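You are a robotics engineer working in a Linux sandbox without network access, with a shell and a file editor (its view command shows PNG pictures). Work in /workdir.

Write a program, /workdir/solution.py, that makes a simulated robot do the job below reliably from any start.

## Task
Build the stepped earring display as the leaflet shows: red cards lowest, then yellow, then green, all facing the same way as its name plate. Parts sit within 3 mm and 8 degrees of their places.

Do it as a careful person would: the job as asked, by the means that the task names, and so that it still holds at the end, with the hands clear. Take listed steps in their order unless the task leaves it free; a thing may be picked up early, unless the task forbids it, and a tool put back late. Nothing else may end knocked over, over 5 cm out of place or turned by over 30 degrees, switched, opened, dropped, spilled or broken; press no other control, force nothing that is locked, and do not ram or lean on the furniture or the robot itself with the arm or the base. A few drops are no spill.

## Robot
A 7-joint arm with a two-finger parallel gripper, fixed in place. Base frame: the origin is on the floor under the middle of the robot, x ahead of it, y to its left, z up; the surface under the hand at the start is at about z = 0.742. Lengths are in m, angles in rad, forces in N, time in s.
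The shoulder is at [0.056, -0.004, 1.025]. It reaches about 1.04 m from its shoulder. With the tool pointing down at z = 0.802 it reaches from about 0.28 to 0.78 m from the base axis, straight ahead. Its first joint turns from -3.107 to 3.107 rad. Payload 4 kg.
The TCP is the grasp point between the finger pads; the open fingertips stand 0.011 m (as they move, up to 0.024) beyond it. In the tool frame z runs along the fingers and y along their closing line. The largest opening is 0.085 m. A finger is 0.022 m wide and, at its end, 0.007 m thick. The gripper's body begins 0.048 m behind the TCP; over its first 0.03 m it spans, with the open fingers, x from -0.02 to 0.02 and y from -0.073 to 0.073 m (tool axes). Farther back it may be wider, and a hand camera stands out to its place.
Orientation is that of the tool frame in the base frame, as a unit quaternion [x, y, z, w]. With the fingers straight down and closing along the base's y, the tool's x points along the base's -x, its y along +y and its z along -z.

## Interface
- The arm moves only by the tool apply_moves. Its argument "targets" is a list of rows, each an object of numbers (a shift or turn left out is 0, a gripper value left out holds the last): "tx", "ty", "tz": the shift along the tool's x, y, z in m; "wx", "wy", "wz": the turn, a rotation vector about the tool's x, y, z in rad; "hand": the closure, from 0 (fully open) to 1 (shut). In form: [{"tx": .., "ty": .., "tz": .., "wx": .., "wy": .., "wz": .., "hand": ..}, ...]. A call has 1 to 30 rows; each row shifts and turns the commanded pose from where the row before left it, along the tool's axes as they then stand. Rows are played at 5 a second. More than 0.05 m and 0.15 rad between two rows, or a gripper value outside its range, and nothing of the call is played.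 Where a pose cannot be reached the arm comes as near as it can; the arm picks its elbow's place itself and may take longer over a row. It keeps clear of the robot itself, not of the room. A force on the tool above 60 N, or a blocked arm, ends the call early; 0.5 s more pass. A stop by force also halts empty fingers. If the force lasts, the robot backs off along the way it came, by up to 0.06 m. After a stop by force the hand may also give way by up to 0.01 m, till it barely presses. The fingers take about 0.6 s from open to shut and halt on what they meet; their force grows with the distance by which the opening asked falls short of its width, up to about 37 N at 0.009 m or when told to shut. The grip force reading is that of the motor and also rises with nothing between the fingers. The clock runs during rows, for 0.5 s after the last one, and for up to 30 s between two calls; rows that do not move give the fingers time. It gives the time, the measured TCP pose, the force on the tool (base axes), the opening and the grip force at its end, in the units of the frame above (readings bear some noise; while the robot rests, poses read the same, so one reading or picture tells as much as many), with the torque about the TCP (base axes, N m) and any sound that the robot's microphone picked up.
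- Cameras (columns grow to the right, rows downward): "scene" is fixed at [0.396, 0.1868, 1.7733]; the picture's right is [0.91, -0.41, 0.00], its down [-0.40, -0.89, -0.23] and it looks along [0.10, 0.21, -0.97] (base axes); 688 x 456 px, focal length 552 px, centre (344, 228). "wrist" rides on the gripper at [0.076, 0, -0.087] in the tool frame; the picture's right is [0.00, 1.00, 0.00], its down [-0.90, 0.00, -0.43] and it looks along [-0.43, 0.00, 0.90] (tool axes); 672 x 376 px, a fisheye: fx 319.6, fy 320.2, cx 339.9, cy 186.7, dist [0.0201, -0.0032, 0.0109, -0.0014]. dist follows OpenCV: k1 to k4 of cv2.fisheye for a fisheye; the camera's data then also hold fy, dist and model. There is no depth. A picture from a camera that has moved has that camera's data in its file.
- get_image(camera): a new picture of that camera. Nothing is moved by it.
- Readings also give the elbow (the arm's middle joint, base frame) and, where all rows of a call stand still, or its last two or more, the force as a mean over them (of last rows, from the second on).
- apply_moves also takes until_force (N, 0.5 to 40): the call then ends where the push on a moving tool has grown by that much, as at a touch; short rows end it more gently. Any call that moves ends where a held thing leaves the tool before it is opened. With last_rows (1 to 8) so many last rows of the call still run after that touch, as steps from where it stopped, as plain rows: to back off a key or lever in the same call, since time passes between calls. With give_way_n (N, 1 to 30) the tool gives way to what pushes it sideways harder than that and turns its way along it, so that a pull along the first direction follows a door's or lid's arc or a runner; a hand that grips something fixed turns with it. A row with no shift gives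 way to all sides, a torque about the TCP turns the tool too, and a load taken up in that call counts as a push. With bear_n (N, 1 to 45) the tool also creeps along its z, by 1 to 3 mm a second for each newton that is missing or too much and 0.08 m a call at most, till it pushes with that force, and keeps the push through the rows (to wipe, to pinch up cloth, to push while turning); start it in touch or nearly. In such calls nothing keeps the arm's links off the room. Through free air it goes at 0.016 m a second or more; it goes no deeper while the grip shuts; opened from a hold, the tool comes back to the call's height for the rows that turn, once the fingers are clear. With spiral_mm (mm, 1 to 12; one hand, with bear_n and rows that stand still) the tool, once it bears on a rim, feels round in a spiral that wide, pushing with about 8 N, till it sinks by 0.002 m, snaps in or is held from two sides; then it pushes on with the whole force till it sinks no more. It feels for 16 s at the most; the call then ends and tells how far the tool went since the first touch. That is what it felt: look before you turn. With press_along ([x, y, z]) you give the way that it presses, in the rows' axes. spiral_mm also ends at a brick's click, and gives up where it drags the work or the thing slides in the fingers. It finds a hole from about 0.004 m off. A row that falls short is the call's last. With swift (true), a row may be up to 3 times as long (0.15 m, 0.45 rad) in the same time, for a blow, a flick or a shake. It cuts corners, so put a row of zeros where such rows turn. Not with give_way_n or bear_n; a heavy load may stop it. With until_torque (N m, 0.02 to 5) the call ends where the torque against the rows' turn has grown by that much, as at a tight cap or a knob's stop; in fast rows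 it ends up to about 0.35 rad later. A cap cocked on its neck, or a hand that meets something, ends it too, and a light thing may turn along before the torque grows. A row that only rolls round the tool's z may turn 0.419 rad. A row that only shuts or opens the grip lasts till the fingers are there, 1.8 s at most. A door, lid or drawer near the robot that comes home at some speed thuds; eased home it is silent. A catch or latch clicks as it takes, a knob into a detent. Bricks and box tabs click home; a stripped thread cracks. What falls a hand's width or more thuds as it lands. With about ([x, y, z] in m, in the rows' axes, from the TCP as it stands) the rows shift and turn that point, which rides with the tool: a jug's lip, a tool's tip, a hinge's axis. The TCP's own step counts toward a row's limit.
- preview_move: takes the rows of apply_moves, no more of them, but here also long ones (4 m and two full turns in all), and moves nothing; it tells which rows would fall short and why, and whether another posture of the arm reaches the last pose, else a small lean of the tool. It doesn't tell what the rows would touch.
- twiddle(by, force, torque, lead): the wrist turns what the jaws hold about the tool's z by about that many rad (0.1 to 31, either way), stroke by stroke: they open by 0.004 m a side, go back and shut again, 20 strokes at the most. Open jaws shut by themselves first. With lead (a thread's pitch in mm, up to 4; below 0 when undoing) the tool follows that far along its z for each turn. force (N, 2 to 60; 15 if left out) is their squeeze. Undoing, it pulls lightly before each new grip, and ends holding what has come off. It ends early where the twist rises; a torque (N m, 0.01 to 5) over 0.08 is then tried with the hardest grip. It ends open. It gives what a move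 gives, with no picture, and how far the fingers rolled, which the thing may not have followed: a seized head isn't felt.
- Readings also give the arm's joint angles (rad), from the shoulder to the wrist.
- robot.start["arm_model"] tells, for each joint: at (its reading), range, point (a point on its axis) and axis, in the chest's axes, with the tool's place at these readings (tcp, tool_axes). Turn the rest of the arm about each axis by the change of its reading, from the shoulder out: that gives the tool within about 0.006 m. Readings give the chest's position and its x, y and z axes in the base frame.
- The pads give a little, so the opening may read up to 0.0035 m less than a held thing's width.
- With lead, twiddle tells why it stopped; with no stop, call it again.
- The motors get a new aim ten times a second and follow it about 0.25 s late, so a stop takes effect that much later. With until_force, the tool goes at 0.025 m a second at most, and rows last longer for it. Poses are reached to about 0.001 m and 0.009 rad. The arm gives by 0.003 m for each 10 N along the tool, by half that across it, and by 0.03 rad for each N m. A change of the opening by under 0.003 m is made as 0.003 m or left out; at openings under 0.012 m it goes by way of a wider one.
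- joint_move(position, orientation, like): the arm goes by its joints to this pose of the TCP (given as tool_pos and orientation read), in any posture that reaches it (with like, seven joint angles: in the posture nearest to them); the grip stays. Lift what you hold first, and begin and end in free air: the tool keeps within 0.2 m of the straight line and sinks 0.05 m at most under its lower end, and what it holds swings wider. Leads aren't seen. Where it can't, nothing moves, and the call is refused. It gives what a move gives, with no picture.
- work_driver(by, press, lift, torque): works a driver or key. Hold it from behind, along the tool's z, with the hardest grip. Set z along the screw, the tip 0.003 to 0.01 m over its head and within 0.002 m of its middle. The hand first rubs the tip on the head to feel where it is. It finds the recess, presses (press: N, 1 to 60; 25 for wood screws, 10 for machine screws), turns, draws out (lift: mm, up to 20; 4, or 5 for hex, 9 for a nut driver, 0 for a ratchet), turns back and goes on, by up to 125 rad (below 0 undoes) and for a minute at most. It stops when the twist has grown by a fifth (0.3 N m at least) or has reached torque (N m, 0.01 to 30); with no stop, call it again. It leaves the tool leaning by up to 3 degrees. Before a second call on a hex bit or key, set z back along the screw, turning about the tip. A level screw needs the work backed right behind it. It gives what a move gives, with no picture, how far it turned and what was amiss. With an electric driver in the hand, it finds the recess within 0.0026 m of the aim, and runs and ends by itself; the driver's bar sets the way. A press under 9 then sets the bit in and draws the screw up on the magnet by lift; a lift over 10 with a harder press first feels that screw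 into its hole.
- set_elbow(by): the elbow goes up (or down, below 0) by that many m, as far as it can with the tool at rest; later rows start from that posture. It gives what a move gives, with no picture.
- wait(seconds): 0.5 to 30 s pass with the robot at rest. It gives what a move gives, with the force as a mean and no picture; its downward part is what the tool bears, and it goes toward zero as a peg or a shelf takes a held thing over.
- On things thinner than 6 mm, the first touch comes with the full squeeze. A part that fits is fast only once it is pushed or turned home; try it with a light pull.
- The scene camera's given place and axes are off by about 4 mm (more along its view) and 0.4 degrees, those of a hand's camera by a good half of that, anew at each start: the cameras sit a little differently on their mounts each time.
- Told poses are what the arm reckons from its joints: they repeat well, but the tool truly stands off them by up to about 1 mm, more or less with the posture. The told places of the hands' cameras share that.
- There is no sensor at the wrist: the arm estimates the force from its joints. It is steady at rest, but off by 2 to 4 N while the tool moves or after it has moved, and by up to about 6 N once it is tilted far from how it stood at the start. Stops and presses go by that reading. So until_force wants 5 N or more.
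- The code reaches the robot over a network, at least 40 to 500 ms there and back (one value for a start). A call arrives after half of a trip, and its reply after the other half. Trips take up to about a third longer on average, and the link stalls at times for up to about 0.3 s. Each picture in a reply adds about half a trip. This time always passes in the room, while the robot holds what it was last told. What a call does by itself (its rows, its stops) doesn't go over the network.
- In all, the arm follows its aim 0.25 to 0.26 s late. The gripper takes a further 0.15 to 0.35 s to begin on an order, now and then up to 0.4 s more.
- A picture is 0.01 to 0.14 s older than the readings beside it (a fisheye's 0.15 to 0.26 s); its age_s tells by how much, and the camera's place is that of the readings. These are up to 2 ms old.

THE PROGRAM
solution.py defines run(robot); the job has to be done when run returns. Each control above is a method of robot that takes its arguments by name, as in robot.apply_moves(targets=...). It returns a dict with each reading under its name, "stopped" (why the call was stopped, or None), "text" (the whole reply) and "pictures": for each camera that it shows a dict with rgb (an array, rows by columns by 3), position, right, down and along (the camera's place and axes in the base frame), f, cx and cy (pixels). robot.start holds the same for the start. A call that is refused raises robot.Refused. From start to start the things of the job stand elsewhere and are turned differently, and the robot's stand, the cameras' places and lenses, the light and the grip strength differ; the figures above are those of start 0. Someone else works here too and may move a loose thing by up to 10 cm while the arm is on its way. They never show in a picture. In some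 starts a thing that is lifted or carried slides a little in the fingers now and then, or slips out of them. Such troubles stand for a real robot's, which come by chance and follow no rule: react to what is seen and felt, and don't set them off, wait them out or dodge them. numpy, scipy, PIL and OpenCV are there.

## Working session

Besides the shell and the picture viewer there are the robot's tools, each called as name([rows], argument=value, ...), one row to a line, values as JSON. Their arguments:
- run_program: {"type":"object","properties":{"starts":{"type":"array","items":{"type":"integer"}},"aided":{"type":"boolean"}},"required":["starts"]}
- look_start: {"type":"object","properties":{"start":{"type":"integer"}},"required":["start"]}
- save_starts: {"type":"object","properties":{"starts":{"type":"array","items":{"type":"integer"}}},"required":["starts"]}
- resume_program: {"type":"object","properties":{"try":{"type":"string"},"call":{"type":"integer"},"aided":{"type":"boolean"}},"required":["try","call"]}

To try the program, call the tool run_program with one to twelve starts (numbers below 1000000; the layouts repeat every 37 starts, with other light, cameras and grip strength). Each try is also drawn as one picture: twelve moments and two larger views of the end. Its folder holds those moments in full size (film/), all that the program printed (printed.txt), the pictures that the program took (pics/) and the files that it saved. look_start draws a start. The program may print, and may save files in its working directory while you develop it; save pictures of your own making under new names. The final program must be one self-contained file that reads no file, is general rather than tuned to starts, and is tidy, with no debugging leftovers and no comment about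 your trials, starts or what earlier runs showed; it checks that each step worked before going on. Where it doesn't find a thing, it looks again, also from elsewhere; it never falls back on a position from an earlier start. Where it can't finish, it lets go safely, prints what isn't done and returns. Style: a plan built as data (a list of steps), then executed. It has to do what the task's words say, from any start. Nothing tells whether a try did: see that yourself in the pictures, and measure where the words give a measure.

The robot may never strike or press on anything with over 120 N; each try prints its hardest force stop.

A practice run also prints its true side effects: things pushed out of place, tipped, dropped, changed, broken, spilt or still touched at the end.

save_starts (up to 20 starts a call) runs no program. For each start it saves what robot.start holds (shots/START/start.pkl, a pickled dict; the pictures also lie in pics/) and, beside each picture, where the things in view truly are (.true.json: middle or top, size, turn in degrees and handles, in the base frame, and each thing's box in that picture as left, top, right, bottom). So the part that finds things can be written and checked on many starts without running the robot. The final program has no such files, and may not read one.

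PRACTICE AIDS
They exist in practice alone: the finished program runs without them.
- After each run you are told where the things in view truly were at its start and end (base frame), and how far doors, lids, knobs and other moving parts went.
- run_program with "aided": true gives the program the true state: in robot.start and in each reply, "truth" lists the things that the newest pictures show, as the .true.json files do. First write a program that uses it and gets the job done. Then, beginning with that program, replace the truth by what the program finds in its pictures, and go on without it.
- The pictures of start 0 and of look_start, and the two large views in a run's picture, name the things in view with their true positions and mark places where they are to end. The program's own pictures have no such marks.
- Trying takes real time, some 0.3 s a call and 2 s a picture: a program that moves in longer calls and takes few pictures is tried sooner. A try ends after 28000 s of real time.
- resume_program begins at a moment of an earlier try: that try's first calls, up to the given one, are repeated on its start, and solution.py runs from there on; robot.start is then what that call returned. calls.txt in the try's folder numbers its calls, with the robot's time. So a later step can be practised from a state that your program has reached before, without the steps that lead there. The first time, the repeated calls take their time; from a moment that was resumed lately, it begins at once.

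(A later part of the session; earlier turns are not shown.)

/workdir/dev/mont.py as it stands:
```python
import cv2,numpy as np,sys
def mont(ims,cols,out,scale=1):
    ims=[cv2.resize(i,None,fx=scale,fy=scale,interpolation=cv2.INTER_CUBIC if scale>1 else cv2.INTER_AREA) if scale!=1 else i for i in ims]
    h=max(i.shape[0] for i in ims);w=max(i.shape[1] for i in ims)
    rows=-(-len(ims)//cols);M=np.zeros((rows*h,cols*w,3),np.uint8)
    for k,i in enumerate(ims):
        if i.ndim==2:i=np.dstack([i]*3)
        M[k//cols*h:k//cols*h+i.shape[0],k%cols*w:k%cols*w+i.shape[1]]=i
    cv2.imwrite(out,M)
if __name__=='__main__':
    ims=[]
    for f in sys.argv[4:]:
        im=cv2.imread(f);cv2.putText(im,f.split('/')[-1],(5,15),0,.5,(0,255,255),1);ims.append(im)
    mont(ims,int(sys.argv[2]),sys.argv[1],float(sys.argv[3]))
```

```bash
cd /workdir && cat src/40_search.py src/50_arm.py
```

```text
# ---------------------------------------------------------------- searching

CELL = 0.002


def spots(xs, ys):
    return np.array(list(itertools.product(xs, ys)), float)


def ring(radius):
    return circle(np.zeros(3), radius, 0.01)[:, :2]


def probes(family):
    """What a standing part looks like from above: rows of surface, height, places and weight."""
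    if family == "base":
        xs, ys = np.linspace(-0.118, 0.118, 12), np.linspace(-0.073, 0.073, 8)
        around = np.vstack([spots(xs, (-0.09, 0.09)), spots((-0.135, 0.135), ys)])
        within = np.vstack([spots(xs, ys[[0, 3, 4, -1]]), spots(xs[[0, -1]], ys)])
        return [("walnut", BOARD, within, 0.6), ("walnut", BOARD, around, -0.6),
                ("glint", BOARD + 0.011, spots((-PIN_X, PIN_X), (-ROW_PITCH, 0, ROW_PITCH)), 0.6),
                ("glint", BOARD + 0.011, within, -0.6)]
    if family == "rail":
        xs = [-PIN_X, PIN_X, *(k * SLOT_PITCH + d for k in (-1, 0, 1) for d in np.linspace(-0.019, 0.019, 4))]
        return [("groove", BOARD, spots(xs, [0]), 1.2), ("groove", BOARD, spots(xs, (-0.009, 0.009)), -0.7),
                ("groove", BOARD, spots((-0.093, -0.031, 0.031, 0.093), [0]), -0.5),
                ("wood", BOARD, spots(xs, (-0.008, 0.008)), 0.2)]
    if family == "post":
        return [("yellow", height, ring(radius), weight)
                for height in (0.008, 0.024) for radius, weight in ((0.005, 0.5), (0.024, -0.5))]
    top, xs = SLOT_FLOOR + CARD_HEIGHT, np.linspace(-0.02, 0.02, 9)
    return [("ridge", top, spots(xs, [0]), 1.3), ("ridge", top, spots(xs, (-0.006, 0.006)), -1.0),
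            ("ridge", top, spots((-0.028, 0.028), [0]), -0.3)]


class Chart:
    """Pictures laid over one another on level planes above a square of the table."""

    def __init__(self, views, middle, half):
        self.views, self.corner = views, middle - [half, half, 0]
        ticks = np.arange(0, 2 * half, CELL)
        self.grid = self.corner + np.stack([*np.meshgrid(ticks, ticks), np.zeros((len(ticks),) * 2)], -1)
        self.layers = {}

    def places(self, view, height):
        """Where each cell lies in a picture, and whether it shows there."""
        points = self.grid + height * UP
        coarse = points[::3, ::3]
        seen = view.sees(coarse.reshape(-1, 3)).reshape(coarse.shape[:2])
        return view.project(points), seen.repeat(3, 0).repeat(3, 1)[:len(points), :len(points)]

    def layer(self, surface, height):
        if (surface, height) not in self.layers:
            total, count = 0, 0.3
            for view in self.views:
                pixels, seen = self.places(view, height)
                total, count = total + seen * sample(view.paint[surface], pixels), count + seen
            self.layers[surface, height] = cv2.GaussianBlur((total / count).astype(np.float32), (0, 0), 0.8)
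        return self.layers[surface, height]

    def guesses(self, family, count):
        """The likeliest poses of a standing part of this family, the best first."""
        turns = {"post": 1, "card": 24}.get(family, 90)
        best, best_angle = np.full(self.grid.shape[:2], -np.inf), np.zeros(self.grid.shape[:2])
        rows = probes(family)
        half = int(max(np.linalg.norm(row[2], axis=1).max() for row in rows) / CELL) + 2
        for angle in np.arange(turns) * np.pi / turns:
            kernels = {}
            for surface, height, places, weight in rows:
                kernel = kernels.setdefault((surface, height), np.zeros((2 * half + 1,) * 2, np.float32))
                cells = np.rint(places @ turn(z=angle)[:2, :2].T / CELL).astype(int) + half
                np.add.at(kernel, (cells[:, 1], cells[:, 0]), weight / len(places))
            score = sum(cv2.filter2D(self.layer(*key), -1, kernel, borderType=cv2.BORDER_CONSTANT)
                        for key, kernel in kernels.items())
            best_angle[score > best] = angle
            best = np.maximum(best, score)
        peaks = np.argwhere((best == ndimage.maximum_filter(best, 11)) & (best > 0.1))
        peaks = sorted(map(tuple, peaks), key=lambda cell: -best[cell])[:count]
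        self.debug = [best[cell] for cell in peaks]  # DEBUG
        return [pose(self.grid[cell], (0, 0, best_angle[cell])) for cell in peaks]

    def search(self, family, count, known):
        """The parts of a family, other than the known ones, that the pictures bear out."""
        found = []
        for guess in self.guesses(family, count):
            if family == "card":
                part = Part("red card", raised(guess, SLOT_FLOOR), slotted=True)
                fit(self.views, [[part]], SLIDING, known, radius=4)
                if 0.15 < agreement(self.views, [part], known) < 0.5:
                    fit(self.views, [[part]], LEANING, known, radius=2)
                found.append(max((Part(f"{colour} card", part.pose @ turn(z=angle), slotted=True)
                                  for colour in COLOURS for angle in (0, np.pi)),
                                 key=lambda card: colouring(self.views, card, known)))
            else:
                for kind in (kind for kind in SHAPES if SHAPES[kind].family == family):
                    found.append(Part(kind, guess))
                    fit(self.views, [found[-1:]], SLIDING, known, radius=4)
        kept = []
        for part in sorted(found, key=lambda part: -agreement(self.views, [part], known)):
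            if all(other.gap([part.middle]) > 0.005 for other in known + kept) and is_there(self.views, part, known):
                kept.append(part)
        return kept


class Tabletop:
    """Where the table ends, and where things stand on it that are not parts of the display."""

    def __init__(self, chart, known):
        self.corner, self.spots = chart.corner, chart.grid[::8, ::8].reshape(-1, 3)
        bare = np.zeros(chart.grid.shape[:2], bool)
        for view in chart.views:
            pixels, seen = chart.places(view, 0)
            bare |= seen & (sample(view.paint["table"], pixels) > 0.4)
        labels = ndimage.label(ndimage.binary_opening(bare, iterations=2))[0]
        top = self.filled(np.argwhere(labels == np.bincount(labels.ravel(), minlength=2)[1:].argmax() + 1), bare.shape)
        covered = top & ~bare
        for part in known:
            covered &= ~self.filled((apply(part.pose, skin(part.kind)) - self.corner)[:, 1::-1] / CELL, bare.shape)
        covered = ndimage.binary_opening(covered, iterations=7)
        self.from_things = ndimage.distance_transform_edt(~covered) - ndimage.distance_transform_edt(covered)
        self.from_edge = ndimage.distance_transform_edt(top)

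    @staticmethod
    def filled(cells, shape):
        mask = np.zeros(shape, np.uint8)
        if len(cells):
            cv2.fillConvexPoly(mask, cv2.convexHull(cells[:, ::-1].astype(np.int32)), 1)
        return mask > 0

    def read(self, field, points):
        cells = (np.asarray(points) - self.corner)[:, 1::-1] / CELL
        return CELL * ndimage.map_coordinates(field, cells.T, order=1, mode="nearest")

    def room(self, points):
        """How far points lie from the other things; below 0 over them."""
        return self.read(self.from_things, points)

    def inland(self, points):
        return self.read(self.from_edge, points)


def colouring(views, part, others):
    """How far a part has its own colour in the pictures, up to 1."""
    def share(surface, *axes):
        points = apply(part.pose, list(itertools.product(*axes)))
        votes = [sample(view.paint[surface], view.project(points)[None])[0, view.sees(points, set(others) - {part})]
                 for view in views]
        return float(np.concatenate([[0], *votes]).mean())

    if part.shape.family == "post":
        return share("yellow", [0], [0], np.linspace(0.1, 0.9, 9) * part.shape.height)
    if part.shape.family != "card":
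        return share("wood", np.linspace(-0.09, 0.09, 9), (-0.008, 0.008), [BOARD])
    colour = part.kind.split()[0]
    views = [view for view in views if unit(part.middle - view.eye) @ part.pose[:3, 1] > 0.2]
    return (share(colour, np.linspace(-0.019, 0.019, 9), [0], CARD_HEIGHT - np.array([0.004, 0.008, 0.013]))
            - share(colour, (-0.018, 0, 0.018), [0], (0.022, 0.029, 0.036)))


def is_there(views, part, others):
    """Whether both outline and colour speak for a part."""
    least = {"base": 0.4, "rail": 0.68, "post": 0.48, "card": 0.42}[part.shape.family]
    return agreement(views, [part], others) > least and colouring(views, part, others) > 0.4


def plate_contrast(views, base):
    """How much paler the middle of the base's front is than its ends, beside the name plate."""
    ratios = []
    for view in views:
        if unit(apply(base, (0, -0.08, 0)) - view.eye) @ base[:3, 1] > 0.15:
            xs = np.linspace(-0.122, 0.122, 62)
            points = apply(base, [(x, -0.08, BOARD / 2) for x in xs])
            seen, green = view.sees(points), sample(view.rgb, view.project(points)[None])[0, :, 1] + 5
            plate, ends = green[seen & (np.abs(xs) < 0.09)], green[seen & (np.abs(xs) > 0.108)]
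            if len(plate) > 15 and len(ends) > 2:
                ratios.append(np.percentile(plate, 60) / np.median(ends))
    return float(np.median(ratios)) if ratios else 0.0


# ---------------------------------------------------------------- the arm

def tool_pose(point, camera_side, lean=(0, 0, 0)):
    """Fingers down with the camera toward the heading camera_side, then turned by lean."""
    return moved(pose(point, (0, 0, camera_side)) @ turn(x=np.pi), spin=lean)


class Arm:
    """Moves the tool to poses given in the robot's frame."""

    def __init__(self, robot):
        self.robot, self.reading = robot, robot.start
        self.aim = self.tool
        model = robot.start["arm_model"]
        joints = np.array(model["point"])
        self.shoulder = np.array([*joints[0, :2], joints[1, 2]]) + robot.start["chest position"]
        self.upper, self.fore, self.hand = np.linalg.norm(np.diff([*joints[1::2], model["tcp"]], axis=0), axis=1)
        self.span = self.upper + self.fore - 0.007

    @property
    def tool(self):
        return pose(self.reading["tool_pos"], Rotation.from_quat(self.reading["orientation"]).as_matrix())

    @property
    def opening(self):
        return self.reading["opening"]

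    def bearing(self, point):
        return float(np.arctan2(point[1] - self.shoulder[1], point[0] - self.shoulder[0]))

    def outward(self, point):
        return unit((point - self.shoulder) * [1, 1, 0])

    def wrist(self, T):
        """The wrist's centre as seen from the shoulder."""
        return T[:3, 3] - self.hand * T[:3, 2] - self.shoulder

    def posture(self, T):
        """The joint angles for a tool pose with the elbow up, or None where it is out of reach."""
        wrist = self.wrist(T)
        length = np.linalg.norm(wrist)
        if not 0.26 < length <= self.span:
            return None
        side = unit(np.cross(UP, wrist))
        lift = np.arccos((self.upper ** 2 + length ** 2 - self.fore ** 2) / (2 * self.upper * length))
        upper = np.cos(lift) * unit(wrist) + np.sin(lift) * np.cross(unit(wrist), side)
        fore = unit(wrist - self.upper * upper)
        hinge = unit(np.cross(fore, T[:3, 2]))
        return np.array([np.arctan2(wrist[1], wrist[0]), np.arctan2(np.cross(UP, upper) @ side, upper[2]), 0,
                         np.arccos(upper @ fore), np.arctan2(np.cross(hinge, side) @ fore, hinge @ side),
                         np.arccos(fore @ T[:3, 2]), np.arctan2(-hinge @ T[:3, 0], -hinge @ T[:3, 1]) * -1])

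    def strain(self, T):
        """0 for an easy pose, more near the arm's limits, infinite beyond them."""
        q = self.posture(T)
        if q is None or q[1] < 0.2 or abs(q[4]) > 1.5 or not 0.25 < q[5] < 2.0 or abs(q[6]) > 2.8:
            return np.inf
        return 4 * max(0.0, 0.5 - q[3]) + 4 * max(0.0, 0.6 - q[5]) + 2 * max(0.0, abs(q[6]) - 2.3)

    def within_reach(self, T):
        """The pose, shifted toward or away from the robot where the arm would be stretched or folded."""
        wrist = self.wrist(T)
        elbow = self.upper * np.array([np.sin(0.22), np.cos(0.22)])
        nearest = elbow[0] + np.sqrt(max(self.fore ** 2 - (elbow[1] - wrist[2]) ** 2, 0.03))
        farthest = np.sqrt(max((self.span - 0.0005) ** 2 - wrist[2] ** 2, 0.2))
        radius = np.hypot(*wrist[:2])
        return moved(T, (np.clip(radius, nearest, farthest) - radius) * unit(wrist * [1, 1, 0]))

    def arc(self, start, goal):
        """Poses from start to goal round the robot, rolling the way that the wrist allows."""
        def polar(T):
            bearing = self.bearing(T[:3, 3])
            lean = unit(np.cross(-UP, T[:3, 2])) * np.arccos(np.clip(-T[2, 2], -1, 1))
            roll = wrap(heading(moved(T, spin=-lean)) - bearing)
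            radius = np.hypot(*(T[:2, 3] - self.shoulder[:2]))
            return np.array([bearing, radius, T[2, 3], roll, *apply(turn(z=-bearing), lean)])

        a, b = polar(start), polar(goal)
        count = int(max(distance(start, goal) / 0.03, np.abs(b - a).max() / 0.11)) + 1
        path = []
        for bearing, radius, z, roll, *lean in np.linspace(a, b, count + 1)[1:]:
            around = pose((*self.shoulder[:2], 0), (0, 0, bearing))
            path.append(around @ tool_pose((radius, 0, z), roll, lean))
        return path

    def play(self, rows, **options):
        """One call of apply_moves. Tells whether it was stopped."""
        self.reading = self.robot.apply_moves(targets=rows, **options)
        if self.reading["stopped"]:
            self.aim = self.tool
            if "left the tool" in self.reading["stopped"]:
                raise Dropped("the part has slipped out of the fingers")
        return bool(self.reading["stopped"])

    def follow(self, path, step=0.04, rest=0, opening=None, touch=None):
        """Plays a list of poses. Tells whether it ended at a touch."""
        rows, at = [], self.aim
        for goal in path:
            by, spin = difference(goal, at)
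            count = int(max(np.linalg.norm(by) / step, np.linalg.norm(spin) / 0.145)) + 1
            for _ in range(count):
                values = np.concatenate([by @ at[:3, :3], spin @ at[:3, :3]]) / count
                rows.append(dict(zip(("tx", "ty", "tz", "wx", "wy", "wz"), map(float, values))))
                at = moved(at, by / count, spin / count)
        rows += [{"tx": 0.0} for _ in range(rest)]
        if opening is not None:
            rows[0]["hand"] = float(np.clip(1 - opening / WIDEST, 0, 1))
        options = {} if touch is None else {"until_force": touch}
        for first in range(0, len(rows), 30):
            if self.play(rows[first:first + 30], **options):
                if touch is None:
                    raise Trouble(f"the arm was stopped ({self.reading['stopped']})")
                return True
        miss, twist = difference(self.tool, at)
        if np.linalg.norm(miss) > 0.012 or np.linalg.norm(twist) > 0.05:
            self.aim = self.tool
            raise Trouble("the arm fell short of its goal")
        self.aim = moved(at, miss / 2, twist * (np.linalg.norm(twist) > 0.012))
        return False

    def go(self, goal, **how):
        return self.follow([goal], **how)

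    def shift_by(self, by, **how):
        return self.go(moved(self.aim, by), **how)

    def set_opening(self, opening):
        self.follow([], rest=3, opening=opening)

    def feel_in(self, direction):
        """Bears on a rim and feels round in a spiral until the held part sinks in."""
        self.play([{"tx": 0.0}] * 3, bear_n=8, spiral_mm=4, press_along=(direction @ self.tool[:3, :3]).tolist())
        print("  SPIRAL", self.reading["stopped"], self.reading.get("the tool went since the first touch"))  # DEBUG
        self.aim = self.tool

    def unfold(self, goal):
        """Goes to a pose in free air by the joints, ending with the elbow up."""
        self.reading = self.robot.joint_move(
            position=goal[:3, 3].tolist(), orientation=Rotation.from_matrix(goal[:3, :3]).as_quat().tolist(),
            like=self.posture(goal).tolist())
        self.aim = self.tool
```

```bash
cd /workdir && cat src/60_bench.py src/70_grasp.py
```

```text
# ---------------------------------------------------------------- looking round

TABLE = 0.742             # about; the true height is measured

# Camera place, point looked at and roll of the hand. Places are counted from the base on the
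# table: to the right, away from the robot and up.
GLANCE = (((-0.1, -0.05, 0.37), (-0.12, 0, 0), 0.8), ((0, 0, 0.37), (0, 0, 0), 0.0),
          ((0.1, -0.05, 0.37), (0.12, 0, 0), -0.8))
PLATE_SIGHTS = (((0.06, -0.27, 0.27), (0, -0.08, 0), -1.6), ((-0.06, -0.27, 0.27), (0, -0.08, 0), 1.6))
CLOSE_UP = (((0.1, -0.12, 0.31), (0.02, 0, 0.04), -1.2), ((0, -0.02, 0.32), (0, 0, 0.04), 0.0),
            ((-0.1, -0.12, 0.31), (-0.02, 0, 0.04), 1.2))
OVERVIEW = (((0.26, -0.32, 0.28), (0.24, -0.10, 0), -2.2), ((0.25, -0.08, 0.36), (0.27, -0.06, 0), -1.2),
            ((0.12, -0.10, 0.33), (0.02, -0.08, 0), -1.6), ((0.00, 0.00, 0.36), (0.00, -0.08, 0), 0.0),
            ((-0.12, -0.10, 0.33), (-0.02, -0.08, 0), 1.6), ((-0.25, -0.14, 0.34), (-0.27, -0.08, 0), 1.2),
            ((-0.30, -0.40, 0.27), (-0.26, -0.14, 0), 1.9), ((-0.12, -0.30, 0.26), (-0.14, -0.10, 0), 2.4))


class Bench:
    """What stands on the table, and the looking that keeps this up to date."""

    def __init__(self, robot):
        self.robot, self.arm = robot, Arm(robot)
        self.mount = np.eye(4)
        self.camera = inverse(self.arm.tool) @ View(robot.start["pictures"]["wrist"], self.mount).told
        self.table = TABLE
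        self.built, self.loose = [], []     # the display so far, its base first; the other parts
        self.top = None
        self.held = None                    # the part in the fingers, in the tool's frame

    def snap(self):
        picture = self.robot.get_image(camera="wrist")["pictures"]["wrist"]
        held = self.held and Part(self.held.kind, self.arm.tool @ self.held.pose)
        return View(picture, self.mount, self.arm.tool, self.arm.opening, held)

    def frame_at(self, point):
        """Axes on the table under a point: x to the robot's right, y away from it."""
        return pose((*point[:2], self.table), (0, 0, self.arm.bearing(point) - np.pi / 2))

    def viewpoint(self, eye, target, roll):
        """A tool pose in reach that shows target, clear of the fingers, from about eye."""
        for ease in np.linspace(0, 1, 21):
            sight = unit(target - eye)
            lean = unit(np.cross(-UP, sight)) * np.arccos(-sight[2])
            T = tool_pose(eye, self.arm.bearing(eye) + roll * (1 - ease / 2), lean)
            T = T @ turn(y=0.25) @ shift(*-self.camera[:3, 3])
            if self.arm.strain(T) < 1:
                return T
            eye = eye + 0.02 * self.arm.outward(eye) * np.sign(0.55 - np.linalg.norm(self.arm.wrist(T)))
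        raise Trouble("a place cannot be looked at")

    def look(self, frame, sights):
        """Pictures from high above the table, one for each row of eye, target and roll."""
        views = []
        for eye, target, roll in sights:
            goal = self.viewpoint(apply(frame, eye), apply(frame, target), roll)
            self.arm.follow([self.arm.within_reach(T) for T in self.arm.arc(self.arm.aim, goal)], rest=2)
            views.append(self.snap())
        return views

    @property
    def base(self):
        return self.built[0]

    def others(self, *parts):
        return [part for part in self.built + self.loose if part not in parts]

    def find_base(self):
        """Looks for the base, first where the scene camera points and then to both sides."""
        scene = self.robot.start["pictures"]["scene"]
        eye, along = np.array(scene["position"]), np.array(scene["along"])
        ahead = 0.55 * self.arm.outward(eye + along * (TABLE - eye[2]) / along[2])
        frames = [self.frame_at(self.arm.shoulder + apply(turn(z=swing), ahead)) for swing in (0, -0.7, 0.7, -1.4)]
        self.arm.unfold(self.viewpoint(*apply(frames[0], GLANCE[0][:2]), GLANCE[0][2]))
        for frame in frames:
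            views = self.look(frame, GLANCE)
            for guess in Chart(views, frame[:3, 3], 0.4).guesses("base", 2):
                base = Part("base", guess)
                fit(views, [[base]], FLOATING, radius=8, calibrate=True)
                if is_there(views, base, []):
                    return base, views
                for view in views:
                    view.pose = view.told
        raise Trouble("the base is not found")

    def survey(self):
        """Finds every part, and with them the table's height and how the camera sits on the hand."""
        base, views = self.find_base()
        self.mount, self.table = inverse(views[0].told) @ views[0].pose, base.pose[2, 3]
        frame = self.frame_at(base.middle)
        views += self.look(frame, OVERVIEW)
        fit(views, [[base]], FLOATING, calibrate=True)
        self.built, self.table = [base], base.pose[2, 3]
        self.loose = self.chart(views).search("rail", 6, self.built)
        fit(views, [[part] for part in self.others()], FLOATING, radius=2, calibrate=True)
        self.mount, self.table = inverse(views[0].told) @ views[0].pose, base.pose[2, 3]
        self.take_stock(views)
        self.face_base(views)

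    def take_stock(self, views):
        chart = self.chart(views)
        self.loose = []
        for family, count in (("rail", 6), ("post", 10), ("card", 18)):
            self.loose += chart.search(family, count, self.others())
        self.top = Tabletop(chart, self.others())

    def find_display(self, views):
        """Finds the display again, also where it has been moved."""
        here = self.base.pose
        chart = Chart(views, here[:3, 3], 0.3)
        for guess in itertools.chain([here], (guess for _ in [0] for guess in chart.guesses("base", 5))):
            carry(self.built, guess @ turn(z=np.pi * (guess[:3, 0] @ here[:3, 0] < 0)))
            fit(views, [self.built], LEVEL, radius=8)
            if agreement(views, self.built) > 0.45:
                return
        carry(self.built, here)
        raise Trouble("the display is not found")

    def look_again(self):
        views = self.look(self.frame_at(self.base.middle), OVERVIEW)
        self.find_display(views)
        self.take_stock(views)
        return views

    def chart(self, views):
        return Chart(views, apply(self.frame_at(self.base.middle), (0, -0.08, 0)), 0.5)

    def face_base(self, views):
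        """Turns the base's frame so that its front is the side with the name plate.

        Only the near side shows; where that is plain wood, the plate is on the far one.
        """
        near, far = sorted((self.base.pose @ turn(z=angle) for angle in (0, np.pi)),
                           key=lambda T: -T[:3, 1] @ self.arm.outward(T[:3, 3]))
        contrast = plate_contrast(views, near)
        if contrast < 1.5:
            contrast = plate_contrast(self.look(self.frame_at(self.base.middle), PLATE_SIGHTS), near) or contrast
        print("plate", plate_contrast(views, near), contrast)  # DEBUG
        if not contrast:
            raise Trouble("the sides of the base cannot be seen")
        self.base.pose = near if contrast > 1.27 else far


# ---------------------------------------------------------------- choosing a grasp

LET_GO = 0.014            # how much the jaws open to leave a part

# pick, put: the tool's poses; origin, seat: the part's poses that go with them
Grasp = namedtuple("Grasp", "cost opening pick origin put seat")
Option = namedtuple("Option", "cost tool frame opening")

# sides: turns about z that the hand may take; symmetry: how many of them leave the part the same;
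# offsets: grip places along x; spare: how much wider than the part the jaws may come down
Handling = namedtuple("Handling", "sides symmetry offsets spare")
HANDLING = {"post": Handling(1, 24, (0,), (0.022, 0.01)),
            "rail": Handling(1, 2, (0, -0.025, 0.025, -0.05, 0.05), (0.016, 0.009, 0.005)),
            "card": Handling(2, 1, (0,), (0.026,))}


def holds(shape):
    """Ways to hold a part: the tool's pose in the part's frame, and how awkward that is."""
    handling = HANDLING[shape.family]
    tips = {"post": [max(0.006, shape.height - 0.03)], "rail": [0.0035, 0.0085], "card": [shape.height - 0.015]}
    for side, offset, (rank, lowest), pitch in itertools.product(
            range(handling.sides), handling.offsets, enumerate(tips[shape.family]), np.linspace(-0.72, 0.72, 13)):
        height = lowest + 0.008 * np.cos(pitch) + 0.011 * abs(np.sin(pitch))
        hold = tool_pose((offset, 0, height), side * np.pi) @ turn(y=pitch) @ shift(z=0.008 - fingertip(shape.width))
        yield hold, abs(pitch) + 2 * pitch ** 2 + 16 * abs(offset) + 3 * rank


def crowding(bench, tool, opening, others):
    """0 where the hand stands well clear of the other parts, 3 and more where it touches one."""
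    points = apply(tool, hand_skin(opening))
    points = points[points[:, 2] < max(bench.table + 0.16, tool[2, 3])]
    gap = min((part.gap(points) for part in others if part.gap([tool[:3, 3]]) < 0.16), default=1.0)
    return 3 * ramp(gap, 0.012, 0) ** 2 + 2000 * max(0.0, 0.001 - gap)


def intrusion(bench, tool, opening):
    """0 where the hand keeps away from the things that are not of this job."""
    points = apply(tool, hand_skin(opening))
    room = bench.top.room(points) + 0.07 * (points[:, 2] > bench.table + 0.125)
    return 60 * max(0.0, 0.015 - room.min())


def best_option(bench, shape, frame, hold, spares, others):
    """The easiest way to have the hand at a part in this pose, leaning the part where the arm is short."""
    options = [Option(np.inf, None, None, None)]
    count = HANDLING[shape.family].symmetry
    for turned in (frame @ turn(z=2 * np.pi * k / count) for k in range(count)):
        toward_robot = np.sign(turned[:3, 1] @ bench.arm.outward(frame[:3, 3]))
        for lean in np.arange(0, 0.01 if shape.family == "post" else 0.26, 0.0125):
            leaning = leant(turned, toward_robot * lean, shape.depth)
            tool = leaning @ hold
            cost = max(bench.arm.strain(tool), bench.arm.strain(leaning @ shift(z=0.02) @ hold)) + 40 * lean
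            if cost < np.inf:
                for rank, spare in enumerate(spares):
                    opening = shape.width + spare
                    extra = 0.4 * rank + crowding(bench, tool, opening, others)
                    if shape.family != "card":
                        extra += intrusion(bench, tool, opening)
                    options.append(Option(cost + extra, tool, leaning, opening))
                    if extra < 0.4 * (rank + 1):
                        break
                break
    return min(options, key=lambda option: option.cost)


def plan_grasp(bench, part, seat):
    """The hold that is easiest both where the part stands and at its seat."""
    best, others = Grasp(np.inf, *[None] * 5), bench.others(part)
    for hold, cost in sorted(holds(part.shape), key=lambda pair: pair[1]):
        if cost >= best.cost:
            break
        pick = best_option(bench, part.shape, part.pose, hold, HANDLING[part.shape.family].spare, others)
        if cost + pick.cost < best.cost:
            put = best_option(bench, part.shape, seat, hold, (LET_GO,), others)
            if cost + pick.cost + put.cost < best.cost:
                best = Grasp(cost + pick.cost + put.cost, pick.opening, pick.tool, pick.frame, put.tool, put.frame)
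    return best
```

```bash
cd /workdir && cat src/80_builder.py src/90_plan.py dev/trace.py
```

```text
# ---------------------------------------------------------------- handling

TRAVEL = 0.165            # the empty hand crosses the table at this height
TOUCH = 8.0               # N
HOME = 0.004              # a part that stops lower than this over its seat is in
ATTEMPTS = 5
LONGEST_PULL = 0.043      # the display is never drawn farther than this


def mm(values):  # DEBUG
    return np.round(np.asarray(values) * 1000, 1)  # DEBUG


def rel(T, S):  # DEBUG
    return mm(np.concatenate(difference(inverse(S) @ T, np.eye(4))))  # DEBUG


class Builder:
    """Carries out the steps of the plan."""

    def __init__(self, robot):
        self.bench = Bench(robot)
        self.arm = self.bench.arm
        self.fitted = {}            # the parts of the display by their places

    def survey(self):
        self.bench.survey()
        print("mount", rel(self.bench.mount, np.eye(4)), "table %.4f" % self.bench.table, len(self.bench.loose))  # DEBUG

    # moving about

    def headroom(self, tool):
        """How far the tool has to rise from a pose to pass over things; a load is kept low."""
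        bench = self.bench
        points = apply(tool, hand_skin(0.0))
        if not bench.held:
            return bench.table + TRAVEL - points[:, 2].min()
        points = np.vstack([points[::7], apply(tool @ bench.held.pose, skin(bench.held.kind))])
        floor = bench.table + np.where(bench.top.room(points) < 0.01, 0.08, 0.02)
        for part in bench.others():
            top = apply(part.pose, skin(part.kind))[:, 2].max()
            level = np.column_stack([points[:, :2], np.full(len(points), part.middle[2])])
            near = part.shape.solids[0].gap(apply(inverse(part.pose), level)) < 0.045
            floor[near] = np.maximum(floor[near], top)
        return float((floor + 0.018 - points[:, 2]).max())

    def travel(self, goal, **how):
        """Goes up, across and down to goal, or as near to it as the arm reaches."""
        arm = self.arm
        across = [arm.aim, *arm.arc(arm.aim, goal)]
        heights = np.array([T[2, 3] + max(0.0, self.headroom(T)) for T in across])
        heights = np.minimum(np.maximum.accumulate(heights), np.maximum.accumulate(heights[::-1])[::-1])
        across = [raised(T, z - T[2, 3]) for T, z in zip(across, ndimage.maximum_filter1d(heights, 3))]
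        up, down = ([raised(T, height) for height in np.arange(0, high[2, 3] - T[2, 3] - 0.001, 0.035)]
                    for T, high in ((arm.aim, across[0]), (goal, across[-1])))
        over, down = ([arm.within_reach(T) for T in path] for path in (up[1:] + across, down[::-1]))
        if not (self.bench.held and down):
            arm.follow(over + down, rest=2, **how)
        elif arm.follow(over, **how) or arm.follow(down, step=0.01, rest=2, touch=12.0):
            raise Trouble("the part has met something on its way down")

    def high_view(self, tool, target, **how):
        """A picture of a target from travelling height, with the tool turned as given."""
        over = pose(target, tool[:3, :3]) @ shift(x=-0.055, z=-0.09)
        self.travel(over @ shift(z=max(0.0, self.headroom(over)) / over[2, 2]), **how)
        return self.bench.snap()

    def close_view(self, tool, **how):
        self.travel(tool, **how)
        return self.bench.snap()

    def rise(self):
        arm = self.arm
        heights = np.arange(0.01, self.bench.table + 0.26 - arm.aim[2, 3], 0.02)
        arm.follow([arm.within_reach(raised(arm.aim, height)) for height in heights], rest=1)

    # the display

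    def bearers(self, kind, place):
        """The posts or the rail on which a part is to sit."""
        family = {"rail": "post", "card": "rail"}.get(SHAPES[kind].family)
        return [part for part in self.bench.built if part.shape.family == family
                and abs(apply(inverse(self.bench.base.pose), part.middle)[1] - place[1]) < 0.01]

    def seat(self, kind, place):
        """The pose in which a part sits at its place, going by the parts that bear it."""
        base, bearers = self.bench.base, self.bearers(kind, place)
        if not bearers:
            return base.pose @ shift(*place)
        if kind == "rail":
            ends = [post.middle for post in bearers]
        else:
            ends = apply(bearers[0].pose, [(-PIN_X, 0, 0), (PIN_X, 0, 0)])
        left, right = sorted(apply(inverse(base.pose), ends), key=lambda end: end[0])
        line_of_row = pose((*(left + right)[:2] / 2, place[2]), (0, 0, np.arctan2(*(right - left)[1::-1])))
        return base.pose @ line_of_row @ shift(x=place[0])

    def follow_display(self, views):
        """Measures where the display stands now."""
        bench = self.bench
        before = bench.base.pose
        fit(views, [bench.built], LEVEL, bench.loose)
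        print("  display", rel(bench.base.pose, before), "%.2f" % agreement(views, bench.built, bench.loose))  # DEBUG
        if agreement(views[-1:], bench.built, bench.loose) < 0.35:
            carry(bench.built, before)
            raise Trouble("the display is not where it was")

    def follow_part(self, views, part):
        """Measures where a part stands now."""
        if part in self.bench.built:
            return self.follow_display(views)
        others = self.bench.others(part)
        before = part.pose  # DEBUG
        fit(views, [[part]], SLIDING if part.slotted or len(views) == 1 else LEVEL, others)
        print("  part", views[-1].index, rel(part.pose, before), "%.2f" % agreement(views[-1:], [part], others))  # DEBUG
        if agreement(views[-1:], [part], others) < 0.3:
            raise Trouble(f"the {part.kind} is not where it was")

    def follow_held(self, view):
        """Measures how the part lies in the fingers, down which it may have slid.

        A card shows only edge-on; how far it has slid is found by touch.
        """
        held, part = self.bench.held, view.held
        if self.arm.opening < 0.0007:
            raise Dropped(f"the {held.kind} has slipped out of the fingers")
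        if held.shape.family == "card":
            return
        before, scores = part.pose, []
        slides = np.arange(0, 0.012 if held.kind == "rail" else 0.045, 0.0007)
        for slide in slides:
            part.pose = raised(before, -slide)
            scores.append(agreement([view], [part]))
        print("  slide", mm(slides[np.argmax(scores)]), "%.2f %.2f" % (scores[0], max(scores)), end="")  # DEBUG
        part.pose = raised(before, -slides[np.argmax(scores)] * (max(scores) > max(1.4 * scores[0], 0.35)))
        fit([view], [[part]], IN_HAND, radius=3)
        print("  held", view.index, rel(part.pose, before), "%.2f" % agreement([view], [part]), mm(self.arm.opening), "SLID" * (distance(part.pose, before) > 0.001))  # DEBUG
        held.pose = inverse(view.tool) @ part.pose

    # taking a part

    def grip(self, part, grasp):
        """Shuts the fingers on a part. Gives its pose as the grasp sees it."""
        arm = self.arm
        hold, stance = inverse(grasp.origin) @ grasp.pick, inverse(part.pose) @ grasp.origin
        print(" take cost %.1f pitch %.0f lean %.1f %.1f" % (grasp.cost, np.degrees(np.arcsin(hold[2, 0])), np.degrees(tilt(grasp.origin)), np.degrees(tilt(grasp.seat))))  # DEBUG
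        views = [self.high_view(grasp.pick, part.middle, opening=0.06)]
        self.follow_part(views, part)
        above = skin(part.kind)[:, 2].max() + 0.012 - apply(hold, hand_skin(0.0))[:, 2].min()
        views.append(self.close_view(part.pose @ stance @ shift(z=above) @ hold))
        self.follow_part(views, part)
        origin = part.pose @ stance
        arm.follow([arm.within_reach(origin @ shift(z=above) @ hold)], rest=2, opening=grasp.opening)
        if arm.follow([origin @ shift(z=0.02) @ hold, origin @ hold], step=0.005, touch=TOUCH):
            raise Trouble(f"the fingers have met something beside the {part.kind}")
        arm.set_opening(0)
        print("  shut", mm(arm.opening), arm.reading["ft_force"])  # DEBUG
        if abs(arm.opening - part.shape.width) > min(0.004, 0.7 * part.shape.width):
            arm.set_opening(grasp.opening)
            raise Trouble(f"the fingers have missed the {part.kind}")
        return pose(apply(inverse(arm.tool), origin[:3, 3]) * [1, 0, 1], hold[:3, :3].T)

    def take(self, part, grasp):
        bench, arm = self.bench, self.arm
        bench.held = Part(part.kind, self.grip(part, grasp))
        bench.loose.remove(part)
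        arm.shift_by(0.02 * grasp.origin[:3, 2], step=0.005, rest=2)
        self.follow_held(bench.snap())

    def let_go(self, axis):
        """Opens the fingers and draws them off along an axis. A card first settles between them."""
        arm = self.arm
        self.bench.held, width = None, arm.opening
        if width < 0.004:
            arm.set_opening(width + 0.0025)
            print("  cage", mm(arm.opening))  # DEBUG
        arm.set_opening(width + LET_GO)
        arm.follow([arm.within_reach(moved(arm.aim, height * axis)) for height in (0.02, 0.05)], step=0.01, rest=2)

    # seating it

    def press_home(self, seat):
        """Lowers the held part into its seat, feeling for the way in. Tells whether it is home."""
        arm, held = self.arm, self.bench.held
        axis, depth = seat[:3, 2], held.shape.depth

        def height():
            print("  down", rel(arm.tool @ held.pose, seat), arm.reading["ft_force"], arm.reading["moment"])  # DEBUG
            return (inverse(seat) @ arm.tool @ held.pose)[2, 3]

        home = pose(arm.tool[:3, 3] + difference(seat, arm.tool @ held.pose)[0], arm.aim[:3, :3])
        arm.follow([moved(home, rise * axis) for rise in (depth + 0.005, -0.008)], step=0.002, touch=TOUCH)
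        if abs(height() - depth) < HOME:
            arm.feel_in(-axis)
        return height() < HOME

    def sound(self, seat):
        """Sets the held card on the rail in front of its slot, to find how far it has slid."""
        arm, held = self.arm, self.bench.held
        start = arm.aim
        beside = moved(start, -0.006 * seat[:3, 1])
        if arm.follow([beside, raised(beside, -0.03)], step=0.002, touch=TOUCH):
            slide = (arm.tool @ held.pose)[2, 3] - seat[2, 3] - SLOT_DEPTH
            print("  SLID by touch", mm(slide))  # DEBUG
            held.pose, start = held.pose @ shift(z=-slide), raised(start, slide)
        arm.follow([raised(arm.aim, 0.01), arm.within_reach(start)], step=0.005, rest=2)

    def put(self, kind, place):
        bench, arm, held = self.bench, self.arm, self.bench.held
        seat, is_card = self.seat(kind, place), held.shape.family == "card"
        option = best_option(bench, held.shape, seat, inverse(held.pose), (LET_GO,), bench.others())
        if option.tool is None:
            raise Trouble(f"the seat of the {kind} is out of reach")
        stance = inverse(seat) @ option.frame
        hover = stance @ shift(z=held.shape.depth + (0.016 if is_card else 0.01))
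        view = self.high_view(option.tool, seat[:3, 3])
        self.follow_held(view)
        self.follow_display([view])
        self.travel(self.seat(kind, place) @ hover @ inverse(held.pose))
        for _ in range(3):
            view = bench.snap()
            self.follow_held(view)
            self.follow_display([view])
            if is_card:
                fit([view], [self.bearers(kind, place)], IN_SEAT, bench.others(), radius=2)
            seat = self.seat(kind, place)
            if self.press_home(seat @ stance):
                return self.let_go((seat @ stance)[:3, 2])
            arm.go(arm.within_reach(seat @ hover @ inverse(held.pose)), step=0.005, rest=2)
            if is_card:
                self.sound(seat)
        raise Trouble(f"the {kind} does not go into its seat")

    def confirm(self, kind, place, views):
        """Whether a part of this kind is in its seat; if so it joins the display."""
        bench = self.bench
        fit(views, [bench.built], LEVEL, bench.loose)
        part = Part(kind, self.seat(kind, place), slotted=SHAPES[kind].family == "card")
        if part.slotted:
            fit(views, [self.bearers(kind, place)], IN_SEAT, [part, *bench.others()], radius=2)
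            part.pose = self.seat(kind, place)
            fit_in_slot(views, part, bench.others())
        else:
            fit(views, [[part]], IN_SEAT, bench.others(), radius=3)
        nominal = bench.base.pose @ shift(*place)  # DEBUG
        print(" PLACED", views[-1].index, rel(part.pose @ shift(z=part.shape.height / 2), nominal @ shift(z=part.shape.height / 2)), "%.2f" % agreement(views, [part], bench.others()))  # DEBUG
        if agreement(views, [part], bench.others()) < 0.35:
            return False
        bench.built.append(part)
        self.fitted[place] = part
        return True

    def fit_part(self, kind, place):
        bench = self.bench
        print(kind, np.array(place), self.arm.reading["t"])  # DEBUG
        if len(self.bearers(kind, place)) < {"post": 0, "rail": 2 * (place[2] > BOARD), "card": 1}[SHAPES[kind].family]:
            raise Trouble("what it sits on is missing")
        for attempt in range(ATTEMPTS):
            try:
                if attempt:
                    self.rise()
                    if self.confirm(kind, place, bench.look_again()):
                        return
                if not bench.held:
                    seat = self.seat(kind, place)
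                    plans = [(part, plan_grasp(bench, part, seat)) for part in bench.loose if part.kind == kind]
                    if not plans:
                        break
                    self.take(*min(plans, key=lambda plan: plan[1].cost + 150 * bench.base.gap([plan[0].middle]) * (kind == "rail")))
                self.put(kind, place)
                views = [bench.snap(), self.high_view(self.arm.aim, self.seat(kind, place)[:3, 3], opening=0.06)]
                if self.confirm(kind, place, views):
                    return
            except Dropped as trouble:
                print("TROUBLE", trouble)
                bench.held = None
            except Trouble as trouble:
                print("TROUBLE", trouble)
        raise Trouble("FAILED")

    def draw_nearer(self):
        """Where the far row is at the end of the arm's reach, pulls the display closer by its rail."""
        bench, arm = self.bench, self.arm
        corners = apply(bench.base.pose, list(itertools.product((-SLOT_PITCH, SLOT_PITCH), (-ROW_PITCH, ROW_PITCH), [0.14])))
        short = max(np.linalg.norm(arm.wrist(tool_pose(corner, 0))) for corner in corners) + 0.015 - arm.span
        cards = [part for part in bench.loose if part.slotted]
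        rail = bench.built[-1]
        if short < 0.008 or rail.kind != "rail" or not cards:
            return
        way = unit(np.median([card.pose[:3, 1] for card in cards], axis=0))
        way = unit(-np.sign(way @ arm.outward(rail.middle)) * way + 0.08 * unit((rail.middle - cards[0].middle) * [1, 1, 0]))
        outline = apply(bench.base.pose, skin("base"))
        room = min(part.gap(outline + 0.04 * way) for part in bench.loose if not part.slotted) + 0.025
        pull = min(1.2 * short, LONGEST_PULL, room) * way
        print("pull", mm(short), mm(room), mm(pull))  # DEBUG
        self.grip(rail, plan_grasp(bench, rail, moved(rail.pose, pull)))
        start = arm.tool
        arm.shift_by(pull, step=0.004, touch=15.0)
        print("pulled", mm(difference(arm.tool, start)[0]), arm.reading["ft_force"], arm.reading["stopped"])  # DEBUG
        arm.shift_by(-0.0012 * way, rest=1)
        carry(bench.built, moved(bench.base.pose, difference(arm.tool, start)[0] * [1, 1, 0]))
        self.let_go(UP)
        views = [bench.snap(), self.high_view(arm.aim, bench.base.middle, opening=0.06)]
        self.follow_display(views)
        fit(views, [[rail]], IN_SEAT, bench.others(), radius=2)

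    def straighten(self):
        """Sets upright the cards that lean in their slots."""
        bench = self.bench
        for _ in range(ATTEMPTS):
            self.rise()
            views = bench.look(bench.frame_at(bench.base.middle), CLOSE_UP)
            bench.find_display(views)
            fit(views, [[part] for part in bench.built if part.kind == "rail"], IN_SEAT, bench.built, radius=2)
            leaning = []
            for place, card in self.fitted.items():
                if card.slotted:
                    card.pose = self.seat(card.kind, place)
                    fit_in_slot(views, card, bench.others(card))
                    leaning += [(place, card)] * (tilt(card.pose) > 0.04)
                print("CHECK", card.kind, rel(card.pose @ shift(z=card.shape.height / 2), bench.base.pose @ shift(*place) @ shift(z=card.shape.height / 2)), "%.2f" % agreement(views, [card], bench.others(card)))  # DEBUG
            print("RESCUE leaning", len(leaning))  # DEBUG
            if not leaning:
                return
            for place, card in leaning:
                card.pose = self.seat(card.kind, place)
                grasp = plan_grasp(bench, card, card.pose)
                self.grip(card, grasp)
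                self.let_go(grasp.origin[:3, 2])
        raise Trouble("some cards keep leaning")


# ---------------------------------------------------------------- the plan

Step = namedtuple("Step", "name action arguments")


def fitting(kind, where, x, row, z):
    """The step that fits one part; rows are counted from the name plate: 0, 1, 2."""
    return Step(f"fit the {where} {kind}", Builder.fit_part, (kind, (x, (row - 1) * ROW_PITCH, BOARD + z)))


PLAN = [
    Step("find the parts", Builder.survey, ()),
    *[fitting(kind, where, x, row, 0)
      for kind, row in (("tall post", 2), ("short post", 1))
      for where, x in (("left", -PIN_X), ("right", PIN_X))],
    fitting("rail", "front", 0, 0, 0),
    Step("draw the display within easy reach", Builder.draw_nearer, ()),
    fitting("rail", "middle", 0, 1, RISE),
    fitting("rail", "back", 0, 2, 2 * RISE),
    *[fitting(kind, where, x, row, row * RISE + SLOT_FLOOR)
      for kind, row in (("green card", 2), ("yellow card", 1), ("red card", 0))
      for where, x in (("left", -SLOT_PITCH), ("middle", 0), ("right", SLOT_PITCH))],
    Step("set the cards upright", Builder.straighten, ()),
]


def run(robot):
    builder = Builder(robot)
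    for step in PLAN:
        try:
            step.action(builder, *step.arguments)
        except Trouble as trouble:
            print("NOT DONE", step.name, trouble)
            if builder.bench.held:
                return

import pickle as _pickle, sys as _sys, time as _time, traceback as _tb
_LOG=[]
np.set_printoptions(precision=2,suppress=True,linewidth=200)
def _dump(parts): return [(p.kind,p.pose.copy(),p.slotted) for p in parts]
_snap=Bench.snap
def _snap2(self):
    v=_snap(self)
    tag='/'.join(f.name for f in _tb.extract_stack()[-5:-1] if f.name[0] not in '<_')
    v.index=len(_LOG)
    _LOG.append(dict(tag=tag,tool=v.tool,opening=v.opening,mount=self.mount.copy(),held=self.held and (self.held.kind,self.held.pose.copy()),built=_dump(self.built),loose=_dump(self.loose),t=self.arm.reading['t'],eye=v.told[:3,3].copy(),table=self.table))
    return v
Bench.snap=_snap2
_run=run
class _Spy:
    def __init__(s,r): s.r=r;s.start=r.start;s.Refused=r.Refused;s.n=0;s.f=open('moves.txt','w');s.log=[]
    def __getattr__(s,name):
        def call(**k):
            s.n+=1
            out=getattr(s.r,name)(**k)
            if 'tool_pos' in out:
                s.log.append((s.n,name,k,{a:b for a,b in out.items() if a!='pictures'}))
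                print(s.n,name,len(k.get('targets',())),'t',out['t'],np.array(out['tool_pos'])*1000,'q',np.array(out['joint angles']),'F',out['ft_force'],'op',out['opening'],out['stopped'] or '',file=s.f,flush=True)
            elif 'truth' in out: s.log.append((s.n,name,k,{'truth':out['truth']}))
            return out
        return call
def run(robot):
    t0=_time.process_time()
    spy=_Spy(robot);_pickle.dump(robot.start,open('start.pkl','wb'));_out=_sys.stdout;_sys.stdout=open('out.txt','w',buffering=1)
    try: _run(spy)
    except Exception: print(''.join(_tb.format_exc().splitlines(True)[-7:]),spy.log[-1][3].get('text'))
    finally:
        _pickle.dump(spy.log,open('calls.pkl','wb'))
        _pickle.dump(_LOG,open('log.pkl','wb'))
        _sys.stdout=_out
        print('cpu %.0f pics %d'%(_time.process_time()-t0,len(_LOG)))
```

```bash
cd /workdir && cat dev/off.py dev/crop3.py dev/sum.sh dev/ed.py dev/t6.py; ls runs | tail -20; ls runs/017*t41; nproc; free -g
```

```text
import sys,glob,json,pickle,time
sys.path.insert(0,'/workdir/dev')
from mont import mont
for f in sorted(glob.glob('/workdir/src/*.py')): exec(compile(open(f).read(),f,'exec'))
np.set_printoptions(precision=2,suppress=True,linewidth=200)
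NAMES={'display base':'base','card rail':'rail'}
def truth(start):
    T={}
    for c in('scene','wrist'):
        for t in json.load(open(f'/workdir/shots/{start}/pics/000_{c}.true.json'))['things']: T[(t['name'],tuple(t['centre']))]=t
    return [Part(NAMES.get(t['name'],t['name'].replace(' earring','')),pose((*t['centre'][:2],t['foot_top_z'][0]),(0,0,np.radians(t['yaw']))),'card' in t['name'][-4:]) for t in T.values()]
def toolof(r): return pose(r["tool_pos"], Rotation.from_quat(r["orientation"]).as_matrix())
def draw(v,parts,scale=1,crop=None):
    im=cv2.resize(v.rgb[:,:,::-1].astype(np.uint8),None,fx=scale,fy=scale,interpolation=cv2.INTER_CUBIC)
    for p in parts:
        for x,y in (outline(v,[p],parts).pixels+.5)*scale-.5: im[int(round(y)),int(round(x))]=(255,0,255)
    if crop: im=im[int(crop[1]*scale):int(crop[3]*scale),int(crop[0]*scale):int(crop[2]*scale)]
    return im
import os
def undump(L): return [Part(*x) for x in L]
def load(run):
    """views of a traced run"""
    d=glob.glob(f'/workdir/runs/{run}')[-1];log=pickle.load(open(d+'/log.pkl','rb'))
    files=sorted(glob.glob(d+'/pics/*_wrist.json'),key=lambda f:int(os.path.basename(f).split('_')[0]))[1:]
    def get(i,mount=None):
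        e=log[i];j=json.load(open(files[i]));j=j.get('camera',j) if isinstance(j.get('camera'),dict) else j
        j['rgb']=cv2.imread(files[i][:-4]+'png')[:,:,::-1]
        v=View(j,e['mount'] if mount is None else mount,e['tool'],e['opening'],e['held'] and Part(e['held'][0],e['tool']@e['held'][1]))
        assert np.linalg.norm(v.told[:3,3]-e['eye'])<3e-4
        v.index=i
        return v
    return log,get
class Replay:
    """plays back the replies of a traced run"""
    class Refused(Exception): pass
    def __init__(s,run):
        d=glob.glob(f'/workdir/runs/{run}')[-1]
        s.calls=[c for c in pickle.load(open(d+'/calls.pkl','rb')) if c[1]!='get_image']
        s.files=sorted(glob.glob(d+'/pics/*.json'),key=lambda f:int(os.path.basename(f).split('_')[0]))[2:]
        s.start=pickle.load(open(d+'/start.pkl','rb')) if os.path.exists(d+'/start.pkl') else pickle.load(open(f"/workdir/shots/{d.split('start')[-1]}/start.pkl",'rb'))
    def get_image(s,camera):
        f=s.files.pop(0);j=json.load(open(f));j['rgb']=cv2.imread(f[:-4]+'png')[:,:,::-1]
        return {'pictures':{camera:j}}
    def __getattr__(s,name): return lambda **k: s.calls.pop(0)[3]
_count=itertools.count();_snap=Bench.snap
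def _snap2(self):
    v=_snap(self);v.index=next(_count);return v
Bench.snap=_snap2
exec(open('/workdir/dev/off.py').read())
# crop3.py cols scale x0 y0 x1 y1 drawflag run:i,i,i ...
ims=[];box=tuple(map(int,sys.argv[3:7]))
for a in sys.argv[8:]:
    run,idx=a.split(':');log,get=load(run)
    for i in map(int,idx.split(',')):
        v=get(i);parts=([v.held] if v.held else [])+undump(log[i]['built'])+undump(log[i]['loose'])
        ims.append(draw(v,parts if int(sys.argv[7]) else [],float(sys.argv[2]),box).copy())
        cv2.putText(ims[-1],run[-2:]+':'+str(i),(5,15),0,.5,(255,0,0),2)
mont(ims,int(sys.argv[1]),'pics/m1.png')
#!/bin/bash
for d in /workdir/runs/$1*; do echo "== $(basename $d)"; awk '/^(tall|short|rail|red|green|yellow) /{cur=$0;shown=0} /TROUBLE|NOT DONE|SLID|^pull|Error|RESCUE/{if(!shown){print cur;shown=1}; print substr($0,1,150)}' $d/out.txt; echo "spirals $(grep -c SPIRAL $d/out.txt) placed $(grep -c PLACED $d/out.txt)"; done
def sub(f,a,b,n=1):
    f='/workdir/src/'+f;s=open(f).read(); assert a in s,(f,a); open(f,'w').write(s.replace(a,b,n))
def between(f,a,b,new):
    f='/workdir/src/'+f;s=open(f).read(); i=s.index(a); j=s.index(b,i) if b else len(s); open(f,'w').write(s[:i]+new+s[j:])
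exec(open('/workdir/dev/off.py').read())
for d in sorted(glob.glob('runs/01[67]*')):
    run=os.path.basename(d);log,get=load(run)
    calls=pickle.load(open(d+'/calls.pkl','rb'))
    print(run,'grip %.0f'%max(c[3].get('grasp_force',0) for c in calls))
    idx=[i for i,e in enumerate(log) if 'look_again' in e['tag']]
    for i in idx[::8][:1]:
        views=[get(k) for k in range(i,i+8)];before=undump(log[i]['loose']);built=undump(log[min(i+8,len(log)-1)]['built']);after=undump(log[min(i+8,len(log)-1)]['loose'])
        print('   ',*['%s%s:%.0f/%.0f'%(p.kind[0],'' if any(distance(p.pose,q.pose)<.004 and p.kind==q.kind for q in after) else '!!',100*agreement(views,[p],built+before),100*colouring(views,p,built+before)) for p in before],len(after))
014_start15
015_start15
016_start10
016_start11
016_start14
016_start19
016_start21
016_start9
017_start40
017_start41
017_start42
017_start43
017_start44
017_start47
017_start48
017_start53
017_start58
017_start59
017_start68
017_start71
calls.pkl
calls.txt
film
film.png
log.pkl
moves.txt
out.txt
pics
printed.txt
solution.py
start.pkl
2
               total        used        free      shared  buff/cache   available
Mem:               3           0           3           0           0           3
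Swap:              0           0           0
```

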